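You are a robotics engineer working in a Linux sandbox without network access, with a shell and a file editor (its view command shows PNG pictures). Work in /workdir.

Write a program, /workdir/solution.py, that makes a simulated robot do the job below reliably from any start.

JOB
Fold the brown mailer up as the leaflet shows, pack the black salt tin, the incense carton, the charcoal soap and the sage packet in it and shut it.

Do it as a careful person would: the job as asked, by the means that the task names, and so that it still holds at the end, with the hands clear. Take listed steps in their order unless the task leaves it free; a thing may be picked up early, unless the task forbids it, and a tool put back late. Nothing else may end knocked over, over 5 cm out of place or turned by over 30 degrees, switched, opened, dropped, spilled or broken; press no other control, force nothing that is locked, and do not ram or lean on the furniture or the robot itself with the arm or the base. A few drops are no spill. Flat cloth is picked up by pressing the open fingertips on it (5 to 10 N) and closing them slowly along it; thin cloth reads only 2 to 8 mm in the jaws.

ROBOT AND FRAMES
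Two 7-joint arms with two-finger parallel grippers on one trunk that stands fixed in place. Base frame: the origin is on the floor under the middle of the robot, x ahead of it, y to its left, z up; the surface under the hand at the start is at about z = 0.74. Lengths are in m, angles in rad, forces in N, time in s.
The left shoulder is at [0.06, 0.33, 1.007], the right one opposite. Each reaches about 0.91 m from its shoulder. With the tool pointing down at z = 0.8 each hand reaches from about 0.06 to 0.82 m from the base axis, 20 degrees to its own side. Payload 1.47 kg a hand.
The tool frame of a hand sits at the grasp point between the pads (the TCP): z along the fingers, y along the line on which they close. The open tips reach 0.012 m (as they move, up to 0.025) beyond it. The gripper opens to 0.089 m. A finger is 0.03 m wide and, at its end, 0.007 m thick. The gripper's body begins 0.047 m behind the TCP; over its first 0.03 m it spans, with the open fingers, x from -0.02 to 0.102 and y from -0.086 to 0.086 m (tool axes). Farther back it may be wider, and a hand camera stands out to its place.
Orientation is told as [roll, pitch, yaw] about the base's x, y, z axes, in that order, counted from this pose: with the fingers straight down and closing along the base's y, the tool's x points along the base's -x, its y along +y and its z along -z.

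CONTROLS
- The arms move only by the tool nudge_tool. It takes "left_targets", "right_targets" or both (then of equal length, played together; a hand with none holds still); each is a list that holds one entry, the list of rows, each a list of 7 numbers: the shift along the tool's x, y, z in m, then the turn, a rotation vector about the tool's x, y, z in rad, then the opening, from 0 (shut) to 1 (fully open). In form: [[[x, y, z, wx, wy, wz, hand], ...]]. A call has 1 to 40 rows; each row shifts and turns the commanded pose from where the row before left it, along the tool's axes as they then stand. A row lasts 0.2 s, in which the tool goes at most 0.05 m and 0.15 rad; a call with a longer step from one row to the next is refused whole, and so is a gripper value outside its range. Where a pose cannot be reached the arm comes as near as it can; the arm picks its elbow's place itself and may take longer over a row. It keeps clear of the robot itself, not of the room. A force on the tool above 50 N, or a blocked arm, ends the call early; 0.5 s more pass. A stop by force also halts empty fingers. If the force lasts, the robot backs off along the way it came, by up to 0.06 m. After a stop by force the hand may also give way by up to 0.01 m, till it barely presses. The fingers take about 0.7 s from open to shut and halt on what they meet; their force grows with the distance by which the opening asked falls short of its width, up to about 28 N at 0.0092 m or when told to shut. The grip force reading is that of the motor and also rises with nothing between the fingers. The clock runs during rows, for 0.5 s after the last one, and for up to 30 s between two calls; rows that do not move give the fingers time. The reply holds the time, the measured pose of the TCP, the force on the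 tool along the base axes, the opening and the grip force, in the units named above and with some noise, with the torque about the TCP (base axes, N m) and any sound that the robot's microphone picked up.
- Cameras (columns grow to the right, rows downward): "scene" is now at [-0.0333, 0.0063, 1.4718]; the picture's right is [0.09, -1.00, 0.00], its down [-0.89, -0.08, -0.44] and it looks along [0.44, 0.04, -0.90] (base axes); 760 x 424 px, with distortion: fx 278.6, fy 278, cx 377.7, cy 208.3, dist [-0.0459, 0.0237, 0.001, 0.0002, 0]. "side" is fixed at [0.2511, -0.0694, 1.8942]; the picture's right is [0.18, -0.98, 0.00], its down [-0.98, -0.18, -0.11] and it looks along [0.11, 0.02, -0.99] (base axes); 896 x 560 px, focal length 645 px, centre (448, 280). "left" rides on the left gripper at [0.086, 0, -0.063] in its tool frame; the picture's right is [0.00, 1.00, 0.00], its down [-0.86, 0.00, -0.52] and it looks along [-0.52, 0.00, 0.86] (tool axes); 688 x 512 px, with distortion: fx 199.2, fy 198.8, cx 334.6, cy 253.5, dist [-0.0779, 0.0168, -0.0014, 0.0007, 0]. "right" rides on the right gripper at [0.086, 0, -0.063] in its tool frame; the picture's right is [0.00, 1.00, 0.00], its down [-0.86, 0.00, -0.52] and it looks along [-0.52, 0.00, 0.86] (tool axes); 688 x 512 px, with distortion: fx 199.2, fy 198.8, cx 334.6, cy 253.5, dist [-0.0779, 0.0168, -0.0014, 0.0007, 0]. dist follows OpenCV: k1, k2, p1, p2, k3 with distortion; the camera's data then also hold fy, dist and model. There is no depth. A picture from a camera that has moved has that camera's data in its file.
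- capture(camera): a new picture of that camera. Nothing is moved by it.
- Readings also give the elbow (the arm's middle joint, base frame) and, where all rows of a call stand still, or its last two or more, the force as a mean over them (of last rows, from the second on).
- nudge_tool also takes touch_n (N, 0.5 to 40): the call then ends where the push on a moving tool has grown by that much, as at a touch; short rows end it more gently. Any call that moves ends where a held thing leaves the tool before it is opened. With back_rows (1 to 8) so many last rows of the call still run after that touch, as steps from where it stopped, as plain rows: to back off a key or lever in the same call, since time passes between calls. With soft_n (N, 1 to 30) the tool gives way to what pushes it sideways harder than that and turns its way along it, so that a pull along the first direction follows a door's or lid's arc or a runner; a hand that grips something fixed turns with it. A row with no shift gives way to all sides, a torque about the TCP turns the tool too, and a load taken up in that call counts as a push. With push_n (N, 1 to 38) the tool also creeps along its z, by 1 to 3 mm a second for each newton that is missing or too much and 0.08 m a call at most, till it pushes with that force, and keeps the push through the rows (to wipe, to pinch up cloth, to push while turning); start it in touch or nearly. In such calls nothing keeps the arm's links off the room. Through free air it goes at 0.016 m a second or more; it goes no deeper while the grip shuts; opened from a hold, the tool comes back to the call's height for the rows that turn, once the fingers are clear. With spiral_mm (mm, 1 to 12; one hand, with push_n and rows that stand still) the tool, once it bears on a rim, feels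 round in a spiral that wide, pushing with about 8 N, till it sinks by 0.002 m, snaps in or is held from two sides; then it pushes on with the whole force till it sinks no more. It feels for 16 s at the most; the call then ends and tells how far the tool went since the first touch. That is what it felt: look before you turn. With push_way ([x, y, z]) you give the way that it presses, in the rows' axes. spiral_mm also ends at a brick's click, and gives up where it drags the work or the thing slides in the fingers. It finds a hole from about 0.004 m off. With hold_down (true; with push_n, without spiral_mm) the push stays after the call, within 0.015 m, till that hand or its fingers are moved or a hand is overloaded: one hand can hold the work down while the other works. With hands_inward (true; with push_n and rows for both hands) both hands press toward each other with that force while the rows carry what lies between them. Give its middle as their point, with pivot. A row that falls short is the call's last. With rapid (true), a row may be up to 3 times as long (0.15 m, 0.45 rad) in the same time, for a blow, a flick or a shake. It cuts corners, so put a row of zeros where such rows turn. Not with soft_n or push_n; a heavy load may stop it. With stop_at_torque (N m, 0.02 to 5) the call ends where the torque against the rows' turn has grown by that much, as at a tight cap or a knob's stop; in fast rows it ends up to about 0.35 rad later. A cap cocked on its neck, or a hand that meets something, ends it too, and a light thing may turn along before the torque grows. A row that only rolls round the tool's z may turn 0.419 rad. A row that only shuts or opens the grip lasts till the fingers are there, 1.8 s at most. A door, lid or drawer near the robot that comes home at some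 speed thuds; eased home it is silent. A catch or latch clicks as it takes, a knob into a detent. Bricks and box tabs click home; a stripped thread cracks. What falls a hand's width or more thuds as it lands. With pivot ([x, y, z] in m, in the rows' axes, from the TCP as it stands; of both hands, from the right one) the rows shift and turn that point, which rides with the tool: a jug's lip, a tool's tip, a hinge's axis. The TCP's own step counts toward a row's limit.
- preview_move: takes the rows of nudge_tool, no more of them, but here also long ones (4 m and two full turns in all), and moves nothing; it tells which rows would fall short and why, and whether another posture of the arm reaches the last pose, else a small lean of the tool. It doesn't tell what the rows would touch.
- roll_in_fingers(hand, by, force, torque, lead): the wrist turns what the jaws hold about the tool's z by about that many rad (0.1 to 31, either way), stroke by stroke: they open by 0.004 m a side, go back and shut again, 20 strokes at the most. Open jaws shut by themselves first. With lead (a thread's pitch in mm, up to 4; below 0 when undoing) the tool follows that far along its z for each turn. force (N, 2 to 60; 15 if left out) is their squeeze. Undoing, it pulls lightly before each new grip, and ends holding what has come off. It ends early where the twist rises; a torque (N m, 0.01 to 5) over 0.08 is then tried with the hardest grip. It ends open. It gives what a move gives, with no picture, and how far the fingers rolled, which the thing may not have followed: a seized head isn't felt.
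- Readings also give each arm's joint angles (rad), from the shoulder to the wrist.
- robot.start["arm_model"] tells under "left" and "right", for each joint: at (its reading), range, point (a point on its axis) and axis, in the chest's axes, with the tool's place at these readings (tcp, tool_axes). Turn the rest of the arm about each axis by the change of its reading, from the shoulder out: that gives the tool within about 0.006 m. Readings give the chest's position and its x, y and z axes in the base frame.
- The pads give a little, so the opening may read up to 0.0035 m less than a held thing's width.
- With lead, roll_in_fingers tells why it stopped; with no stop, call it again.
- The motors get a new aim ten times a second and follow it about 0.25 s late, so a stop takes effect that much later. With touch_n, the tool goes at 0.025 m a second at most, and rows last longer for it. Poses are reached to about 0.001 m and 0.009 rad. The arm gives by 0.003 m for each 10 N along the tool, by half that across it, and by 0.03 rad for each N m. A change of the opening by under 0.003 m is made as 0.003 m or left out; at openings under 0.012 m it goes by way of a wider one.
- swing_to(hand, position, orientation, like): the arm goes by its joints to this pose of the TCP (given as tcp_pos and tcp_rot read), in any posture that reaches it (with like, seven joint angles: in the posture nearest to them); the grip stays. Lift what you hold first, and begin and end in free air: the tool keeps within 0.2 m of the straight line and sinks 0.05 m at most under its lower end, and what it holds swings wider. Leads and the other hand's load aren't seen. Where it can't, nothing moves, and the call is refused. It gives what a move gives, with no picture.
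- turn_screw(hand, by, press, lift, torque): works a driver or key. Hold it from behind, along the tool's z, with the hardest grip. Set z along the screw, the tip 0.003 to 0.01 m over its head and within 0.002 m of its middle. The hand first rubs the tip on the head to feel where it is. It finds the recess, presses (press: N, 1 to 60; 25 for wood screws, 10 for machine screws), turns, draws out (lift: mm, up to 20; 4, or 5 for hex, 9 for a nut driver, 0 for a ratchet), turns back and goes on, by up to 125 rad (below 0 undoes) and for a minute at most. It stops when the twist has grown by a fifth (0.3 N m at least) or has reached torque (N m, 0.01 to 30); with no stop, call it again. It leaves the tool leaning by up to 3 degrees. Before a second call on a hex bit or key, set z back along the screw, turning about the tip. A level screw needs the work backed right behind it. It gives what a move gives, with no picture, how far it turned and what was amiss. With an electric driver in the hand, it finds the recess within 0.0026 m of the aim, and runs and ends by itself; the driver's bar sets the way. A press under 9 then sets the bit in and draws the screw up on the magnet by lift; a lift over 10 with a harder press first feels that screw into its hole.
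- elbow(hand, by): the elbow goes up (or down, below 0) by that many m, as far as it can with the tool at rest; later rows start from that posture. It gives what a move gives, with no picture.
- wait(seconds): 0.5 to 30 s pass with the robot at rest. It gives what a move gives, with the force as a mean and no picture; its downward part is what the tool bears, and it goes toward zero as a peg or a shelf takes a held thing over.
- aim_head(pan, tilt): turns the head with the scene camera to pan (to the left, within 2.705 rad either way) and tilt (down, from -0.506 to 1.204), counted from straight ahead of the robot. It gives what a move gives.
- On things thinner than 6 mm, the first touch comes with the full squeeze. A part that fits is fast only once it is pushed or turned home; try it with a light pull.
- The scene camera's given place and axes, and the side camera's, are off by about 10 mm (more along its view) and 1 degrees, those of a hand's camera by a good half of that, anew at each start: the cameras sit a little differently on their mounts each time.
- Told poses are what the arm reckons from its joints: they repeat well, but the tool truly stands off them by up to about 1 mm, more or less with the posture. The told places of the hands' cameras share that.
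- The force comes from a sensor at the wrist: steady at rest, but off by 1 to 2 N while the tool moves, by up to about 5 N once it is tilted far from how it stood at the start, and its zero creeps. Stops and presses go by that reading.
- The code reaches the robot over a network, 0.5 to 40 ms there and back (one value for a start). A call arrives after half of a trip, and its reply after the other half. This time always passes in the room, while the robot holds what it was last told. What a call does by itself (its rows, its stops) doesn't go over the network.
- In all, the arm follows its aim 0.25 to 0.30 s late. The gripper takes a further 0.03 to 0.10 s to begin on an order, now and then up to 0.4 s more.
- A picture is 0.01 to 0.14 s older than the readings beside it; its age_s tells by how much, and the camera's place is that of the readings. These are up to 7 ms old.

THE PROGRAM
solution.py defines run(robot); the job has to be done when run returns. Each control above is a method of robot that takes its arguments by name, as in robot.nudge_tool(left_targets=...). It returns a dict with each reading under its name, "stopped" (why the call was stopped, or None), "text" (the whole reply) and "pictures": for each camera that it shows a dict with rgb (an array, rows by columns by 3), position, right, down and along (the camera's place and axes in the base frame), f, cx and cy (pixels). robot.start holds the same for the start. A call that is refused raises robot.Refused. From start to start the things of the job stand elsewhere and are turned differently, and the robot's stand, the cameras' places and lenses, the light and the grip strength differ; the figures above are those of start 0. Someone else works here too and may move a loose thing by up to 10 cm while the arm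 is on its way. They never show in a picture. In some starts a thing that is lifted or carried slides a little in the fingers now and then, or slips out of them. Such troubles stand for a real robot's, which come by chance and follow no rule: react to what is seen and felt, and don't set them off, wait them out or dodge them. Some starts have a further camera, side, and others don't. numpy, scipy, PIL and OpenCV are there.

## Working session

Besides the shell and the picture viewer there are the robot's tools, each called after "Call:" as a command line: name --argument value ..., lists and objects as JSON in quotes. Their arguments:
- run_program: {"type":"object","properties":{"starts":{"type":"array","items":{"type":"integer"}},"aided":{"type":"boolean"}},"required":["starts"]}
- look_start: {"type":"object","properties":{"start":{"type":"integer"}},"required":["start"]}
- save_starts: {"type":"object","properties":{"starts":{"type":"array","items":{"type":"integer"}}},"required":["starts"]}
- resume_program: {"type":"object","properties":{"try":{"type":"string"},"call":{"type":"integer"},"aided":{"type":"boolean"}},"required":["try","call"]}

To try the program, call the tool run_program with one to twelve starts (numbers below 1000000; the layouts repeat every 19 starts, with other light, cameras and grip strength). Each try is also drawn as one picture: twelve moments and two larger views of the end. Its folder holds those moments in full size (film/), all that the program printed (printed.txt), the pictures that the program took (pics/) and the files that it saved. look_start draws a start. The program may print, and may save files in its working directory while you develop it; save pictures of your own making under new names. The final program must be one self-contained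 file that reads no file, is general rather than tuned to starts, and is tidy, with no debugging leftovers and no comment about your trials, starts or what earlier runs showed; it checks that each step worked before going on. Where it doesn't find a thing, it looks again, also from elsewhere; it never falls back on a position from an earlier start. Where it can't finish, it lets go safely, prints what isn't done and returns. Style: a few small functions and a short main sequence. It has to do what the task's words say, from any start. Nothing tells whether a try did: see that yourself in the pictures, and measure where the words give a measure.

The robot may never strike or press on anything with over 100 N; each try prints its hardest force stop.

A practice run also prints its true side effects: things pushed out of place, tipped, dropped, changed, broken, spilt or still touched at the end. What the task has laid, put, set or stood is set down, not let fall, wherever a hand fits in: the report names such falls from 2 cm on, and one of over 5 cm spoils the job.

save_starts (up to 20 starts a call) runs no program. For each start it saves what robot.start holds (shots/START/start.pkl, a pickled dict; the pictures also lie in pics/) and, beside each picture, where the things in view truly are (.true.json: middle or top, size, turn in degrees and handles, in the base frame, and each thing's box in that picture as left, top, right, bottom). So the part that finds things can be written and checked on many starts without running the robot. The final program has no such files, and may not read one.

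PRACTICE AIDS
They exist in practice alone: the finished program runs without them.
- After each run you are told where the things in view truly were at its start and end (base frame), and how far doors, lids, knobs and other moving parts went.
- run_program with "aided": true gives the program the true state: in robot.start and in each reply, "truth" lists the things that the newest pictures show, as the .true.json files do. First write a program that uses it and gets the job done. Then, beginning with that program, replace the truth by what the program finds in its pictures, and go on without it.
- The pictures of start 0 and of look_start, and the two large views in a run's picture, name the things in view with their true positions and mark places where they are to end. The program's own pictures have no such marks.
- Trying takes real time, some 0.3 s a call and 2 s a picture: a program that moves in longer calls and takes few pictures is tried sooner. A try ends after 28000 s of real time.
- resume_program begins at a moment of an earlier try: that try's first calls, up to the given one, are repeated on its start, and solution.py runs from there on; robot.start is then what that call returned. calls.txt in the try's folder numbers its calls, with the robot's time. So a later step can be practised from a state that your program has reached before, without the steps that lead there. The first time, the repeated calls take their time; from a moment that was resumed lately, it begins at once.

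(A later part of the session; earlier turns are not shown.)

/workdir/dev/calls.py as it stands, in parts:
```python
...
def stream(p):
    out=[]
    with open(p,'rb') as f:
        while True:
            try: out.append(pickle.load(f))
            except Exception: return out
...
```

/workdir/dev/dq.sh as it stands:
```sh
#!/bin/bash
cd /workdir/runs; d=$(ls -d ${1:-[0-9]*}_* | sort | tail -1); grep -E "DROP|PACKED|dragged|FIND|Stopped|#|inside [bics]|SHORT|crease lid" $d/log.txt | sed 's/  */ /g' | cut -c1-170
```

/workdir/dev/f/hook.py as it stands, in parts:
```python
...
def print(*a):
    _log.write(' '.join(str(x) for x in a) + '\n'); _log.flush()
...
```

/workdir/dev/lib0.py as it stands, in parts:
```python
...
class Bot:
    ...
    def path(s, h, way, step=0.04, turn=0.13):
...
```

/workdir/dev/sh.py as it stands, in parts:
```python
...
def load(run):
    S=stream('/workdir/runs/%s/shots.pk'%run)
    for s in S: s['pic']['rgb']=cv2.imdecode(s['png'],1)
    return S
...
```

Call:
resume_program --try "116_start208" --call 494 --aided true

```text
start 208: the program ran to its end; ended at 1016 s after 81 calls; force stops 0; side effects: none; picture: runs/119_start208/film.png
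truly, at the start (base frame, m): brown mailer middle [0.451, -0.02, 0.741], turned 9.0 degrees; black salt tin middle [0.319, 0.408, 0.749], turned -38.0 degrees; brown mailer inside top [0.45, -0.017, 0.743], turned 9.0 degrees; incense carton middle [0.613, 0.301, 0.749], turned 115.0 degrees; charcoal soap middle [0.501, -0.288, 0.749], turned -106.0 degrees; sage packet middle [0.375, -0.418, 0.749], turned -110.0 degrees; brown mailer front wall middle [0.464, -0.107, 0.741], turned to 0.0 degrees (shut 90.0, open 0.0); brown mailer left front ear middle [0.35, -0.124, 0.741], turned to -0.0 degrees (shut 90.0, open 0.0); brown mailer right front ear middle [0.578, -0.089, 0.741], turned to -0.0 degrees (shut 90.0, open 0.0); leaflet middle [0.706, -0.364, 0.873], turned -90.0 degrees; brown mailer left lid wing middle [0.321, 0.136, 0.741], turned to 0.0 degrees (shut 90.0, open 0.0); brown mailer lid middle [0.425, 0.152, 0.741], turned to -0.0 degrees (shut 90.0, open 0.0); brown mailer left outer wall middle [0.327, -0.039, 0.741], turned to -0.0 degrees (shut 90.0, open 0.0); brown mailer left back ear middle [0.324, 0.048, 0.741], turned to 0.0 degrees (shut 90.0, open 0.0); brown mailer back wall middle [0.438, 0.067, 0.741], turned to -0.0 degrees (shut 90.0, open 0.0); brown mailer tuck flap middle [0.412, 0.234, 0.741], turned to -0.0 degrees (shut 90.0, open 0.0)
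truly, at the end (base frame, m): brown mailer middle [0.385, 0.031, 0.741], turned -89.0 degrees; black salt tin middle [0.382, 0.198, 0.75], turned -75.0 degrees; brown mailer inside top [0.389, 0.031, 0.743], turned -89.0 degrees; incense carton middle [0.651, 0.329, 0.749], turned 117.0 degrees; charcoal soap middle [0.469, -0.359, 0.749], turned -116.0 degrees; sage packet middle [0.375, -0.418, 0.749], turned -110.0 degrees; brown mailer left lid wing middle [0.434, 0.137, 0.86], turned to 1.3 degrees (shut 90.0, open 0.0); brown mailer left wall top middle [0.383, 0.121, 0.804], turned to 93.9 degrees (shut 90.0, open 0.0); brown mailer left outer wall middle [0.383, 0.124, 0.773], turned to 89.6 degrees (shut 90.0, open 0.0); brown mailer left inner wall middle [0.383, 0.117, 0.773], turned to 85.4 degrees (shut 90.0, open 0.0); brown mailer left front ear middle [0.351, 0.12, 0.772], turned to 89.5 degrees (shut 90.0, open 0.0); brown mailer left back ear middle [0.414, 0.121, 0.772], turned to 89.5 degrees (shut 90.0, open 0.0); brown mailer lid middle [0.437, 0.032, 0.859], turned to 4.4 degrees (shut 90.0, open 0.0); brown mailer front wall middle [0.328, 0.029, 0.773], turned to 89.4 degrees (shut 90.0, open 0.0); brown mailer back wall middle [0.441, 0.032, 0.773], turned to 90.1 degrees (shut 90.0, open 0.0); brown mailer tuck flap middle [0.427, 0.032, 0.941], turned to 8.4 degrees (shut 90.0, open 0.0)
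truly, parts that move: brown mailer front wall turns from 90 (shut) to 0 (open) degrees: 0 at the start, 0 to 140.6 on the way, 89.4 at the end; brown mailer left front ear turns from 90 (shut) to 0 (open) degrees: -0 at the start, -11.7 to 126.3 on the way, 89.5 at the end; brown mailer right front ear turns from 90 (shut) to 0 (open) degrees: -0 at the start, -11.7 to 130.9 on the way, 89.5 at the end; brown mailer left lid wing turns from 90 (shut) to 0 (open) degrees: 0 at the start, -1.5 to 2.7 on the way, 1.3 at the end; brown mailer lid turns from 90 (shut) to 0 (open) degrees: -0 at the start, -1.9 to 16.3 on the way, 4.4 at the end; brown mailer left outer wall turns from 90 (shut) to 0 (open) degrees: -0 at the start, -0 to 91.2 on the way, 89.6 at the end; brown mailer left back ear turns from 90 (shut) to 0 (open) degrees: 0 at the start, -1.2 to 133.8 on the way, 89.5 at the end; brown mailer back wall turns from 90 (shut) to 0 (open) degrees: -0 at the start, -0 to 90.1 on the way, 90.1 at the end
```

```bash
cd /workdir && cat runs/119_start208/log.txt | cut -c1-200; cat runs/119_start208/printed.txt | tail
```

```text
498 find black salt tin e [1.  1.1 0. ]
502 pick black salt tin left [ 0.382  0.438 40.   ] 0.0484 16.9
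  #506 pack/bring/carry: stopped in row 10 (left hand): the held thing left the tool; the commanded pose is now the measured one
511 DROP left 0.07 [0.385 0.03 ] black [ 10 136  10] -76 t0
516 pack/fell_inside e[-0.1  2.  -0.5] back=89/89 front=89/90 lbe=90/90 lfe=90/90 ll=85/90 lr=94/90 lw=90/90 tuck=8/9
538 FIND black True False t0 cf 0.14 [ 0 -1] | cE 0.20 [-10 -13] | Wf 0.26 [0 1] | WE 0.10 [-1 -9]
538 inside black salt tin False
544 FIND black True False t0 cf 0.32 [ 1 -1] | cE 0.10 [-2 30]
558 dragged [ -2   3 -36  64] [0.385 0.031] black [  0 167  10] -76 t0
564 FIND black True False t0 cf 0.38 [2 0] | cE 0.11 [-29  33]
569 FIND black True False t0 cf 0.22 [ 1 -1] | cE 0.13 [-12  33]
  #575 drag/drag/touch: stopped in row 1 (left hand): the arm was blocked (forearm on something outside); the commanded pose is now the measured one
Stopped an arm met something (stopped in row 1 (left hand): the arm was blocked (forearm on something outside); the commanded pose is now the measured one)
```

```bash
cd /workdir && dev/py dev/calls.py 119_start208 545 576 l | cut -c1-220; cat dev/calls.py
```

```text
545 pick nu |l tip[ 14.4 136.8 142.9] g80 F[0.1 0.8 3.3]
546 travel nu |l tip[ 13.7 136.3 183.5] g79 F[ 0.   0.5 -0.3]
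547 swing sw |l tip[-16.1 139.6 187.7] g79 F[ 0.   0.6 -0.4]
548 swing nu |l tip[-14.1 138.2 180. ] g0 F[-0.2  0.6 -0.5]
549 drag nu |l tip[  9.4 138.   80.3] g0 F[-0.2  0.8 -0.4]
550 touch nu |l tip[  9.9 137.2  22.8] g0 F[-0.1  1.  -0.5]
551 drag nu |l tip[  9.9 137.3  22.8] g0 F[-0.3  0.1  3.9]
552 drag nu |l tip[  9.9 137.3  22.8] g0 F[-0.1  0.1  4. ]
553 drag nu |l tip[  9.9 137.2  22.7] g0 F[-1.5  0.   7.1]
554 touch nu |l tip[-24.1 198.5  18.8] g0 F[ 0.   0.6 -0.7]
555 travel nu |l tip[-24.4 198.7  92.2] g0 F[ 0.   0.9 -0.7]
559 travel nu |l tip[-24.5 198.9 185.9] g0 F[-0.1  0.8 -0.6]
560 swing sw |l tip[-22.6 197.3 188.5] g0 F[-0.2  0.7 -0.4]
561 swing nu |l tip[-24.7 199.4 200.1] g89 F[-0.1  0.8 -0.6]
563 hover nu |l tip[-25.4 199.1  90.2] g89 F[-0.2  0.7 -0.3]
565 travel nu |l tip[-25.  199.1 198.3] g89 F[-0.1  0.8 -0.9]
566 swing sw |l tip[  1.3 167.3 200. ] g89 F[-0.3  1.  -0.3]
568 hover nu |l tip[  1.1 167.5  89.9] g89 F[ 0.   0.8 -0.2]
570 pick nu |l tip[  1.6 166.7  86.4] g79 F[-0.1  0.8 -0.3]
571 travel nu |l tip[  1.9 167.2 185.6] g79 F[-0.1  0.8 -0.6]
572 swing sw |l tip[-26.3 171.7 188.3] g79 F[-0.1  1.  -0.6]
573 swing nu |l tip[-24.4 170.2 180.1] g0 F[-0.2  1.  -0.6]
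574 drag nu |l tip[ -1.  170.   80.1] g0 F[ 0.   1.  -0.6]
575 touch nu |l tip[  0.4 171.9  80.3] g0 F[-0.3  0.9 -0.5]
import pickle, sys, numpy as np
np.set_printoptions(suppress=True, precision=3, linewidth=220)
src=''.join(open('/workdir/dev/f/%s.py'%f).read() for f in 'core frame see'.split()); exec(src)
def stream(p):
    out=[]
    with open(p,'rb') as f:
        while True:
            try: out.append(pickle.load(f))
            except Exception: return out
def pose(c,h): return np.array(c[h+'_tcp_pos']), Rotation.from_euler('xyz', c[h+'_tcp_rot']).as_matrix() @ DOWN
if __name__=='__main__':
    run,a,b=sys.argv[1],int(sys.argv[2]),int(sys.argv[3]); hands=sys.argv[4] if len(sys.argv)>4 else 'lr'; M=Frame((0,0,0))
    for c in stream('/workdir/runs/%s/calls.pk'%run):
        if 'look' in c:
            if c['true'][0] is not None: M=Frame(c['true'][0])
            if a<=c['look']<=b: print('  look',c['look'],c['true'][0],{k:round(v) for k,v in c['true'][1].items() if abs(v)>2})
        elif a<=c['n']<=b:
            s='%d %s %s'%(c['n'],c['who'].split('/')[-1],c['call'][:2])
            for h in HANDS:
                if h[0] in hands:
                    g=c[h+'_opening']; s+=' |%s tip%s g%.0f F%s'%(h[0],np.round(M.tip(pose(c,h),g)*1e3,1),g*1e3,np.round(M.R.T@c[h+'_force'],1))
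                    if 'j' in hands: s+=' q'+str(np.round(c[h+'_joint angles'],2))
            print(s)
```

```bash
cd /workdir && cat > tmp/el.py <<'E'
import sys; sys.path.insert(0,'/workdir/dev')
from calls import *
run,a,b=sys.argv[1],int(sys.argv[2]),int(sys.argv[3]); h=sys.argv[4]
for c in stream('/workdir/runs/%s/calls.pk'%run):
    if 'look' not in c and a<=c['n']<=b: print(c['n'],c['who'],np.round(c[h+'_tcp_pos'],3),np.round(np.degrees(c[h+'_tcp_rot'])),c[h+'_elbow'],np.round(c[h+'_joint angles'],2))
E
dev/py tmp/el.py 119_start208 545 576 left
```

```text
545 pack/pick [0.397 0.171 0.898] [   1.  -16. -100.] [0.0329, 0.335, 1.3028] [ 0.27 -0.27  0.04  2.56  0.38  0.82  1.46]
546 drag/rise/travel [0.397 0.171 0.939] [   1.  -16. -100.] [0.013, 0.3398, 1.301] [ 0.26 -0.34  0.04  2.49  0.34  0.96  1.51]
547 drag/drag/swing [0.363 0.172 0.943] [ -9. -13.   2.] [-0.0551, 0.39, 1.2752] [ 0.48 -0.63 -0.01  2.75  0.04  0.74 -2.69]
548 drag/drag/swing [0.363 0.172 0.944] [ -9. -13.   2.] [-0.0551, 0.39, 1.2752] [ 0.48 -0.63 -0.01  2.75  0.04  0.74 -2.69]
549 drag_clear/drag/drag [0.386 0.172 0.844] [ -9. -13.   2.] [0.034, 0.349, 1.3032] [ 0.51 -0.28 -0.08  2.83  0.06  0.32 -2.75]
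550 drag/drag/touch [0.387 0.171 0.786] [ -9. -13.   2.] [0.0962, 0.3131, 1.3022] [ 0.65 -0.04 -0.16  2.85  0.26  0.07 -2.9 ]
551 drag_clear/drag/drag [0.387 0.171 0.786] [ -9. -13.   1.] [0.0962, 0.3131, 1.3022] [ 0.66 -0.04 -0.17  2.85  0.29  0.06 -2.92]
552 drag_clear/drag/drag [0.387 0.171 0.786] [ -9. -13.   1.] [0.0962, 0.3131, 1.3022] [ 0.66 -0.04 -0.17  2.85  0.29  0.06 -2.92]
553 drag_clear/drag/drag [0.387 0.171 0.786] [ -9. -13.   1.] [0.0962, 0.3131, 1.3022] [ 0.66 -0.04 -0.17  2.85  0.3   0.06 -2.93]
554 drag/drag/touch [0.352 0.232 0.782] [ -9. -13.   2.] [0.0631, 0.3578, 1.3031] [ 0.7  -0.21 -0.46  3.04 -0.04  0.04 -2.86]
555 drag/rise/travel [0.352 0.232 0.856] [ -9. -13.   2.] [-0.033, 0.412, 1.278] [ 0.57 -0.59 -0.37  2.99 -0.25  0.46 -2.69]
559 hover/rise/travel [0.352 0.232 0.949] [ -9. -13.   2.] [-0.0819, 0.4441, 1.2429] [ 0.59 -0.82 -0.3   2.82 -0.21  0.86 -2.67]
560 pick/hover/swing [0.354 0.231 0.952] [  0. -15. -40.] [-0.101, 0.362, 1.2551] [ 0.21 -0.76  0.05  2.79  0.19  0.88  2.59]
561 pick/hover/swing [0.354 0.231 0.952] [  0. -15. -40.] [-0.1, 0.3611, 1.2561] [ 0.21 -0.76  0.05  2.79  0.19  0.88  2.58]
563 pack/pick/hover [0.354 0.231 0.842] [  0. -15. -40.] [-0.026, 0.3529, 1.2909] [ 0.28 -0.48  0.03  2.98  0.28  0.42  2.51]
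565 hover/rise/travel [0.354 0.231 0.95 ] [  0. -15. -40.] [-0.1001, 0.364, 1.2559] [ 0.22 -0.76  0.04  2.79  0.18  0.87  2.59]
566 pick/hover/swing [0.382 0.2   0.952] [  0. -15. -60.] [-0.0462, 0.357, 1.2842] [ 0.26 -0.56  0.03  2.65  0.25  0.87  2.24]
568 pack/pick/hover [0.382 0.2   0.842] [  0. -15. -60.] [0.026, 0.341, 1.302] [ 0.32 -0.3   0.02  2.81  0.4   0.46  2.1 ]
570 pack/pick [0.382 0.2   0.842] [  0. -15. -60.] [0.026, 0.341, 1.302] [ 0.32 -0.3   0.02  2.81  0.4   0.46  2.1 ]
571 drag/rise/travel [0.382 0.201 0.941] [  0. -15. -60.] [-0.043, 0.3519, 1.2849] [ 0.24 -0.54  0.05  2.68  0.28  0.83  2.22]
572 drag/drag/swing [0.352 0.204 0.944] [ -9. -13.   2.] [-0.0838, 0.3961, 1.259] [ 0.42 -0.74 -0.04  2.81  0.04  0.79 -2.77]
573 drag/drag/swing [0.352 0.204 0.944] [ -9. -13.   2.] [-0.0838, 0.3961, 1.259] [ 0.42 -0.74 -0.04  2.81  0.04  0.79 -2.77]
574 drag_clear/drag/drag [0.376 0.204 0.844] [ -9. -13.   1.] [0.0108, 0.3622, 1.299] [ 0.47 -0.37 -0.12  2.9   0.06  0.34 -2.84]
575 drag/drag/touch [0.377 0.205 0.844] [ -9. -13.   2.] [0.052, 0.476, 1.2659] [ 1.21 -0.58 -1.02  2.84 -0.88  0.52 -2.18]
```

```bash
cd /workdir && diff dev/keep/f114/pack.py dev/f/pack.py; python3 - <<'E'
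import pickle,glob
s=pickle.load(open(sorted(glob.glob('/workdir/shots/*/start.pkl'))[0],'rb'))
print(s['arm_model']['left']['range']); print(s['arm_model']['right']['range'])
E
```

```text
43c43,44
<         good.place = room.find(good, views + [b.view(hand)], place) or room.seek(good, survey(b, again=True))
---
>         if not room.find(good, (views + [b.view(hand)], place)):
>             seek(b, room, good)
45c46
<         if np.hypot(*np.subtract(good.place, place)[:2]) < .015 and abs(turn) < 12:
---
>         if good.on_edge or np.hypot(*np.subtract(good.place, place)[:2]) < .015 and abs(turn) < 12:
50,52c51,53
< def drag(b, hand, frame, spots, lean=(0, 0)):
<     """Press the shut fingertips on what lies at the first of these spots and slide it through the others."""
<     entry = min(spots[0][0], -.025), spots[0][1]    # in the box, the way down keeps clear of the lid
---
> def drag(b, hand, frame, start, end, lean):
>     """Press the shut fingertips on what lies at one spot and slide them to another."""
>     entry = min(start[0], -.025), start[1]      # the way down keeps clear of the lid
55,59c56,61
<     b.move(hand, [frame.pose((*spot, .08), 0, lean) for spot in (entry, spots[0])])
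<     b.touch(hand, (0, 0, -.085))
<     way = [b.here(hand, frame.R @ vec(*shift, 0)) for shift in np.subtract(spots, spots[0])]
<     b.move(hand, way[:1] * 5 + way, step=.004, **b.downward(hand, 5))
<     b.move(hand, [frame.pose((*spots[-1], .09), 0, lean)])
---
>     if not b.move(hand, [frame.pose((*spot, .08), 0, lean) for spot in (entry, start)], touch_n=10):
>         b.touch(hand, (0, 0, -.085))
>         for _ in range(3):
>             b.move(hand, [b.here(hand, (0, 0, (b.force(hand)[2] - 5) * .0004))] * 3)
>         b.touch(hand, frame.R @ vec(*end - start, 0), 15, .004)
>     b.rise(hand, TABLE + .115)
63c65
<     """Slide a thing away from the mailer or a neighbour, to make room for the fingers."""
---
>     """Slide a thing away from the mailer or a neighbour, to make room for the fingers; if it is on edge, lay it flat."""
66,72c68,79
<     def clearance(frame):
<         end, camera = frame.point(-.07, 0, 0), frame.point(-.18, 0, .09)
<         return min(apart(end, near), 3 * room.free(camera), end[0] - room.front + .04)
< 
<     frame = max((Frame((*good.place[:2], yaw)) for yaw in range(0, 360, 15)), key=clearance)
<     drag(b, hand, frame, [(-.004, 0), (-.074, 0)])
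<     good.place = (*frame.spot((-.07, 0))[:2], good.place[2])
---
>     def clearance(heading):
>         end, camera = (Frame((*good.place[:2], heading)).point(*p) for p in ((.06, 0, 0), (.18, 0, .09)))
>         return min(apart(end, near), 3 * room.free(camera), end[0] - room.front + .02)
> 
>     heading = max(good.place[2] + vec(90, 270) if good.on_edge else range(0, 360, 15), key=clearance)
>     by_box = apart(good.place, M.upright()) < .075
>     frame = Frame((*good.place[:2], M.place[2] if by_box else heading + 180))
>     way = rot('z', heading - frame.place[2])[:2, 0]
>     from_behind = good.on_edge and apart(frame.point(*way * -.042, 0), near) > .02
>     start, end = np.outer((-.042, .005) if from_behind else (.004, .074), way)
>     drag(b, hand, frame, start, end, way * 10 - (8 * by_box, 0))
>     good.place = (*frame.spot(end)[:2], good.place[2])
77c84
<     for _ in range(5):
---
>     for _ in range(7):
80c87,88
<         if apart(place, M.upright()) < .075 or b.move(hand, [grip_pose(good, place, z, wide) for z in (.04, GRIP)], touch_n=6):
---
>         way_down = [grip_pose(good, place, z, wide) for z in (.04, GRIP)]
>         if good.on_edge or apart(place, M.upright()) < .075 or b.move(hand, way_down, touch_n=6):
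146,147c154,155
<     carry(b, good, hand, [M.pose((-.03, s * .16, .09), s * 15, (good.lean, 0), gap), M.pose((-.025, s * .08, .09), 0, (good.lean, 0), gap),
<                           grip_pose(good, M.spot(good.spot), .09, gap)])
---
>     over = [grip_pose(good, M.spot((good.spot[0], v)), .09, gap) for v in (s * .09, good.spot[1])]
>     carry(b, good, hand, [M.pose((-.03, s * .16, .09), s * 15, (good.lean, 0), gap), *over])
174a183
>     s, within = SIDE[hand], partial(np.clip, a_min=(-.035, -.05), a_max=(.018, .05))
178,191c187,196
<     b.move(hand, [M.pose((-.02, 0, .12), 0, (-8, 0), FULL)])
<     seen = room.find(good, [M.look()[HANDS.index(hand)]], M.place)
<     if not (seen and M.covers(seen)):
<         drag(b, hand, M, [(-.03, SIDE[hand] * v) for v in (0, -.04, 0)])    # lets it fall flat if it leans on the wall
<         home(b, hand, M, SIDE[hand] * 40)
<         seen = room.find(good, [M.look()[HANDS.index(hand)]], good.place) or room.find(good, survey(b, again=True))
<     good.place = seen or good.place
<     if seen and not M.covers(seen):
<         return False
<     within = partial(np.clip, a_min=(-.035, -.05), a_max=(.018, .05))
<     start = within(M.local(good.place))
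<     end = within(start + good.spot - M.local(good.place))
<     if np.hypot(*(end - start)) > .005:
<         drag(b, hand, M, [start, end], (-300 * max(0, start[0] + .022, end[0] + .022), -250 * start[1]))
---
>     for _ in range(3):
>         b.travel(hand, [M.pose((-.03, 0, .14), 0, (-10, 0), FULL), M.pose((-.04, s * .086, .14), s * 90, (-10, 0), FULL)])
>         seek(b, room, good, ([M.look()[HANDS.index(hand)]], M.place))
>         if not M.covers(good.place):
>             return False
>         start = within(M.local(good.place))
>         end = within(start + good.spot - M.local(good.place))
>         if not good.on_edge and np.hypot(*(end - start)) < .007:
>             break
>         drag(b, hand, M, start, end, (-300 * max(0, start[0] + .022, end[0] + .022), -250 * start[1]))
[[-3.05433, 3.05433], [-2.02458, 2.05949], [-3.05433, 3.05433], [-0.05236, 3.15905], [-3.05433, 3.05433], [-1.65806, 3.10669], [-3.05433, 3.05433]]
[[-3.05433, 3.05433], [-2.02458, 2.05949], [-3.05433, 3.05433], [-0.05236, 3.15905], [-3.05433, 3.05433], [-1.65806, 3.10669], [-3.05433, 3.05433]]
```

```bash
cd /workdir && dev/dq.sh 117 | tail -12; grep -n "#" runs/117_start208/log.txt | tail -3 | cut -c1-200
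```

```text
739 FIND black True False t180 cf 0.03 [-41 -81] | cE 0.11 [-16 -37] | Wf 0.16 [ 0 -1] | WE 0.09 [ 408 -324]
739 inside black salt tin False
745 FIND black True False t180 cf 0.21 [ 2 -1] | cE 0.10 [ 2 -28]
756 dragged [ -4 0 -74 0] [0.387 0.023] black [-27 239 9] -28 t180
762 FIND black True False t180 cf 0.21 [0 1] | cE 0.09 [-25 -20]
787 PACKED [0.388 0.017] black [15 47 12] -65 t180
 #800 pack/bring/carry: heard: thud
804 DROP left 0.12 [0.388 0.017] incen [ 2 118 9] 7 t0
830 FIND incen True False t0 cf 0.02 [ -6 -83] | cE 0.04 [ -9 -85] | Wf 0.10 [ 0 -2] | WE 0.06 [-7 10]
830 inside incense carton False
836 FIND incen True False t0 cf 0.22 [1 1] | cE 0.08 [-17 4]
Stopped an arm met something (stopped in row 20 (left hand): the force on the tool passed its limit at 50 N (the readings are from after the stop); the commanded pose is 
19:  #647 pack/bring/carry: heard: thud
41:  #800 pack/bring/carry: heard: thud
```

```bash
cd /workdir && dev/py tmp/el.py 117_start208 746 756 left;  dev/py tmp/el.py 117_start208 836 860 left; dev/py dev/calls.py 117_start208 836 860 l; ls dev dev/*.py | tr '\n' ' '
```

```text
746 pack/pick [0.396 0.206 0.842] [ -0. -15. -60.] [0.037, 0.3351, 1.304] [ 0.29 -0.26  0.02  2.77  0.42  0.46  2.04]
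747 drag/rise/travel [0.396 0.206 0.94 ] [ -0. -15. -60.] [-0.03, 0.3499, 1.2898] [ 0.23 -0.49  0.03  2.64  0.27  0.82  2.18]
748 drag/drag/swing [0.387 0.224 0.944] [ -0.  -0. -60.] [-0.0059, 0.3471, 1.297] [ 0.28 -0.41  0.03  2.51  0.02  1.04  2.39]
749 drag/drag/swing [0.387 0.224 0.944] [ -0.  -0. -60.] [-0.0051, 0.347, 1.2971] [ 0.27 -0.41  0.03  2.5   0.02  1.04  2.39]
750 drag_clear/drag/drag [0.397 0.206 0.844] [ -0.   0. -60.] [0.0629, 0.3251, 1.305] [ 0.27 -0.16  0.08  2.61  0.02  0.7   2.43]
751 drag/drag/touch [0.397 0.206 0.783] [ -0.  -0. -60.] [0.114, 0.3111, 1.2991] [0.27 0.02 0.08 2.65 0.   0.48 2.44]
752 drag_clear/drag/drag [0.362 0.267 0.783] [ -0.  -0. -60.] [0.0728, 0.327, 1.3042] [ 0.2  -0.13  0.01  2.82  0.01  0.45  2.29]
753 drag_clear/drag/drag [0.36  0.268 0.852] [  0.   0. -60.] [0.0021, 0.34, 1.2991] [ 0.18 -0.38  0.02  2.78  0.    0.74  2.3 ]
837 pack/pick [0.383 0.133 0.842] [ 0. -8.  4.] [0.066, 0.326, 1.3049] [ 0.58 -0.15 -0.    2.64 -0.16  0.55 -2.36]
838 drag/rise/travel [0.383 0.133 0.94 ] [ 0. -8.  4.] [0.0159, 0.3602, 1.3001] [ 0.6  -0.36 -0.01  2.51 -0.11  0.88 -2.41]
839 drag/drag/swing [0.39  0.16  0.944] [  0.   0. -75.] [0.0249, 0.345, 1.3019] [ 0.44 -0.3   0.03  2.42  0.    1.03  2.31]
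840 drag/drag/swing [0.39  0.16  0.944] [  0.   0. -75.] [0.0249, 0.345, 1.3019] [ 0.44 -0.3   0.03  2.42  0.    1.03  2.31]
841 drag_clear/drag/drag [0.395 0.14  0.844] [  0.   0. -75.] [0.0861, 0.314, 1.3031] [ 0.44 -0.08  0.07  2.52  0.    0.7   2.35]
842 drag/drag/touch [0.396 0.14  0.783] [  0.   0. -75.] [0.13, 0.2929, 1.294] [ 0.44  0.09  0.08  2.55 -0.02  0.5   2.37]
843 drag_clear/drag/drag [0.385 0.184 0.783] [ -0.   0. -75.] [0.111, 0.3071, 1.2989] [0.39 0.01 0.04 2.66 0.   0.48 2.25]
837 pick nu |l tip[ -8.8 115.6  82.1] g66 F[-0.3  0.6 -0.6]
838 travel nu |l tip[ -8.6 115.6 180.6] g66 F[-0.3  0.8 -0.7]
839 swing sw |l tip[ -5.  143.2 184.6] g66 F[-0.3  0.6 -0.4]
840 swing nu |l tip[ -5.1 143.3 179.9] g0 F[-0.4  0.8 -0.5]
841 drag nu |l tip[  1.  122.8  79.5] g0 F[-0.6  0.8 -0.3]
842 touch nu |l tip[  2.1 123.1  19. ] g0 F[-0.2  0.8  0. ]
843 drag nu |l tip[-12.3 166.8  18.8] g0 F[-1.1  0.8  1. ]
dev/box.py dev/calls.py dev/core.py dev/data.py dev/dbg.py dev/ds.py dev/e1.py dev/e10.py dev/e11.py dev/e12.py dev/e13.py dev/e14.py dev/e15.py dev/e16.py dev/e17.py dev/e18.py dev/e19.py dev/e2.py dev/e20.py dev/e21.py dev/e22.py dev/e23.py dev/e24.py dev/e3.py dev/e4.py dev/e5.py dev/e6.py dev/e7.py dev/e8.py dev/e9.py dev/ed.py dev/fake.py dev/findt.py dev/fold.py dev/frame.py dev/items.py dev/jl.py dev/kin.py dev/lib0.py dev/mc.py dev/mont.py dev/pack.py dev/parkr.py dev/parkt.py dev/res.py dev/res208.py dev/rollstat.py dev/room.py dev/see.py dev/sh.py dev/shape.py dev/shape2.py dev/shut.py dev/simik.py dev/stray.py dev/strk.py dev/strk2.py dev/t.py dev/t1.py dev/tile.py dev/vis.py  dev: box.py calls.py core.py data.py dbg.py dq.sh dry.sh ds.py e1.py e10.py e11.py e12.py e13.py e14.py e15.py e16.py e17.py e18.py e19.py e2.py e20.py e21.py e22.py e23.py e24.py e3.py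 e4.py e5.py e6.py e7.py e8.py e9.py ed.py f fake.py findt.py fold.py frame.py items.py jl.py keep kin.py l.sh last.sh lib0.py log.sh mc.py mk.sh mkf.sh mont.py pack.py parkr.py parkt.py py q.sh res.py res208.py rollstat.py room.py see.py sh.py shape.py shape2.py shut.py simik.py stray.py strk.py strk2.py t.py t1.py tile.py vis.py 
```

```bash
cd /workdir && cat dev/ed.py; cat dev/dry.sh; sed -n 1,200p dev/fake.py; cat dev/simik.py | head -60
```

```text
def sub(p, a, b):
    s=open('/workdir/dev/f/'+p).read(); assert s.count(a)==1,(p,a); open('/workdir/dev/f/'+p,'w').write(s.replace(a,b))
def between(p, a, z, b):
    s=open('/workdir/dev/f/'+p).read(); i=s.index(a); j=s.index(z,i); open('/workdir/dev/f/'+p,'w').write(s[:i]+b+s[j:])
#!/bin/bash
cd /workdir; dev/py dev/fake.py 0 1 2 3 4 5 6 7 8 9 > tmp/a.txt 2>&1 & dev/py dev/fake.py 10 11 12 13 14 15 16 17 18 > tmp/b.txt 2>&1; wait; cat tmp/a.txt tmp/b.txt
import pickle, sys, numpy as np, box
src=''.join(open('/workdir/dev/f/%s.py'%f).read() for f in 'core frame see room mailer pack fold shut main'.split())
exec(compile(src,'sol','exec'))
np.set_printoptions(suppress=True,precision=2,linewidth=200)
L=pickle.load(open('/workdir/tmp/layouts.pkl','rb'))
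_G={}
def cloud(p,R,g):
    k=round(g,2)
    if k not in _G: _G[k]=np.vstack([v[::7] for v in box.gripper(min(k,FULL)).values()])
    return _G[k]@R.T+p
def who():
    f,out=sys._getframe(2),[]
    while f and f.f_code.co_name!='run':
        if f.f_code.co_name[0] not in '_<' and f.f_code.co_name not in ('go','move','nudge_tool','swing_to','settle','touch','fold_up','make_room','rise','pry','hold_down','check','swing','travel','fold','get_ready'): out.append(f.f_code.co_name)
        f=f.f_back
    return '/'.join(out[::-1][-2:])
class Fake:
    class Refused(Exception): pass
    def __init__(s,n):
        s.start=pickle.load(open('/workdir/shots/%d/start.pkl'%n,'rb')); s.A={h:Arm(s.start['arm_model'][h],np.array(s.start['chest position'])) for h in HANDS}
        s.q={h:np.array(s.start[h+'_joint angles']) for h in HANDS}; s.g={h:FULL for h in HANDS}; s.aim={h:s.A[h].forward(s.q[h])[:2] for h in HANDS}; s.worst={}; s.low=[]; s.t=0; s.n=0
    def note(s,k,v,h):
        key=(k,who()+':'+h[0]); s.worst[key]=min(s.worst.get(key,9),v)
    def check(s,h):
        p,R,J,pts=s.A[h].forward(s.q[h]); X=cloud(p,R,s.g[h]); q=s.q[h]
        s.note('room',s.room.free(X).min(),h); s.note('elbow',(.615-np.abs(pts[3:6,1]-s.room.desk[1])-(.115,.08,.08)).min(),h)
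        m=np.minimum(q-s.A[h].range[:,0],s.A[h].range[:,1]-q); s.note('j%d'%(m.argmin()+1),m.min(),h); s.note('ik',-np.linalg.norm(p-s.aim[h][0]),h); s.note('straight',q[3]-.8,h)
        o=OTHER[h]; Y=cloud(*s.A[o].forward(s.q[o])[:2],s.g[o])
        if np.linalg.norm(p-Y[0])<.35: s.note('hands',cKDTree(Y).query(X)[0].min(),h)
        lo=X[X[:,2]<TABLE+.028]; w=who()
        if s.M is not None and s.M.angles.get('right lining')==90 and any(k in w for k in ('pack','pick','bring','put_in','hover')):
            if not hasattr(s,'tree'):
                E=[]
                for n,(Q,t) in panels(s.M.place,s.M.angles).items():
                    e=EDGES[n][0]; E+=[(e.mean(0)+(e-e.mean(0))*k)@Q.T+t for k in (1,.8,.6,.4,.2)]
                s.tree=cKDTree(np.vstack(E))
            if np.abs(s.M.R.T@(p-s.M.point(0,0,0)))[:2].max()>.1: s.note('box',s.tree.query(X)[0].min(),h)
        if len(lo) and not any(k in w for k in('pick','set_down','park','pack','carry','hover')):
            if s.M is not None and 'slide' not in w: s.low.append((lo[::3]-s.M.point(0,0,0))@s.M.R)
            for g in s.room.goods:
                if g.place is not None: s.note('goods',apart(lo,placed(along(g.outline,.01)[0],g.place)).min(),h)
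    def reply(s,stopped=None):
        s.n+=1; r={'stopped':stopped,'heard':'click'}
        for h in HANDS:
            p,R=s.A[h].forward(s.q[h])[:2]; z=p[2]+R[2,2]*reach(s.g[h])-TABLE
            r.update({h+'_tcp_pos':p,h+'_tcp_rot':Rotation.from_matrix(R@DOWN).as_euler('xyz'),h+'_force':[0,0,max(0,(.003-z)*2400)],h+'_opening':s.g[h]+.001,h+'_joint angles':s.q[h],h+'_gripper_force':13})
        return r
    def nudge_tool(s,touch_n=None,**k):
        T={h:k[h+'_targets'][0] for h in HANDS if h+'_targets' in k}; s.t+=.5
        for i in range(len(list(T.values())[0])):
            s.t+=.2
            for h,rows in T.items():
                r=np.array(rows[i]); assert np.linalg.norm(r[:3])<=.05 and np.linalg.norm(r[3:6])<=.15,(who(),r)
                p,R=s.aim[h]; P,Q=s.aim[h]=p+R@r[:3],R@turned(r[3:6]); s.g[h]=r[6]*FULL
                if np.abs(r[:6]).max()<1e-7: continue
                for _ in range(3):
                    a,B,J,pts=s.A[h].forward(s.q[h]); s.q[h]=s.q[h]+J.T@np.linalg.solve(J@J.T+1e-5*np.eye(6),np.r_[P-a,rotvec(Q@B.T)])
                s.check(h)
        if touch_n and 'hold_ears' in who(): return s.reply('touch')
        if touch_n:
            for h in T:
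                p,R=s.aim[h]; z=p[2]+R[2,2]*reach(s.g[h])-TABLE
                if z<.002:
                    P=p+(0,0,.002-z); s.aim[h]=P,R
                    for _ in range(3):
                        a,B,J,pts=s.A[h].forward(s.q[h]); s.q[h]=s.q[h]+J.T@np.linalg.solve(J@J.T+1e-5*np.eye(6),np.r_[P-a,rotvec(R@B.T)])
                    if h==list(T)[-1]: return s.reply('touch')
        return s.reply()
    def swing_to(s,hand,position,orientation,like):
        q0=s.q[hand].copy(); s.t+=2
        if sys._getframe(2).f_code.co_name=='travel': s.note('tuck',-np.abs(like-q0).max(),hand)
        for t in np.linspace(0,1,14)[1:]:
            s.q[hand]=q0+(np.array(like)-q0)*t; s.aim[hand]=s.A[hand].forward(s.q[hand])[:2]; s.check(hand)
        s.note('ik',-np.linalg.norm(s.aim[hand][0]-position),hand)
        return s.reply()
    def wait(s,seconds): return s.reply()
def trial(n):
    p,desk,stand,G=L[n]; F=Fake(n); F.M=None
    R=Room.__new__(Room); R.desk=desk.copy(); R.desk[0]=np.round((desk[0]-.29)/.05)*.05+.29; R.front=R.desk[0]-.29; R.stand=stand+(R.desk[0]-desk[0],0,0)*np.array([.5,0,0]); R.goods=goods(); F.room=R
    state={'p':p.copy()}; g=globals()
    Hands.view=lambda s,h:None
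    def init(s,*a): s.__dict__=R.__dict__
    Room.__init__=init
    Room.find=lambda s,good,*a,**k: tuple(G[good.name] if good.place is None else good.place)
    def look(s,e=(),*a,**k):
        s.angles.update(e); F.M=s
        if s.angles.get('tuck')==9 and not state.get('d'): state['d']=1; s.place=s.place+(-.006,-.005,0)
        if 'make_room' in sys._getframe(1).f_code.co_name: state['p']=s.place
    Mailer.look=look
    def search(v,a,pl,sp):
        if 'calibrate' not in who()+sys._getframe(1).f_code.co_name: state['p']=pl
        return state['p']
    g['search_mailer']=search; g['fit_mailer']=lambda v,p,a,*x,**k:(1,p); g['crease_angle']=lambda v,p,a,n,m:a[n]
    g['pry']=lambda *a:pry_once(*a)
    if 'patch' in g: patch(F)
    run(F)
    lim={'room':.012,'elbow':.02,'joint':.12,'ik':-.002,'goods':.015,'hands':.0015,'box':.02}
    print(n,F.M.place,'%.2f'%R.front,'t %d n %d'%(F.t,F.n),' '.join('%s[%s]=%.0f'%(*k,v*1e3) for k,v in F.worst.items() if v<lim.get(k[0],.11) and (k[0]!='tuck' or v<-.25)),flush=True)
    return F
if __name__=='__main__':
    for n in map(int,sys.argv[1:]): F=trial(n)
    pickle.dump(np.vstack(F.low),open('/workdir/tmp/low.pkl','wb'))
import pickle,sys
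exec(open('/workdir/dev/core.py').read()); exec(open('/workdir/dev/frame.py').read())
np.set_printoptions(suppress=True,precision=2,linewidth=200)
_s=pickle.load(open('/workdir/shots/0/start.pkl','rb'))
ARM={h:Arm(_s['arm_model'][h],np.array(_s['chest position'])) for h in HANDS}
def follow(h,q,way,step=.01):
    A=ARM[h]; out=[]; E=[]
    p,R=A.forward(q)[:2]
    for P,Q,g in way:
        sp=rotvec(R.T@Q); n=int(max(1,np.linalg.norm(P-p)/step,np.linalg.norm(sp)/.03))
        for t in np.arange(1,n+1)/n:
            for _ in range(2):
                a,B,J,pts=A.forward(q); e=np.r_[p+(P-p)*t-a,rotvec(R@turned(sp*t)@B.T)]
                q=q+J.T@np.linalg.solve(J@J.T+1e-5*np.eye(6),e)
            out.append(q); E.append(pts[3])
        p,R=P,Q
    return np.array(out),np.array(E)
```

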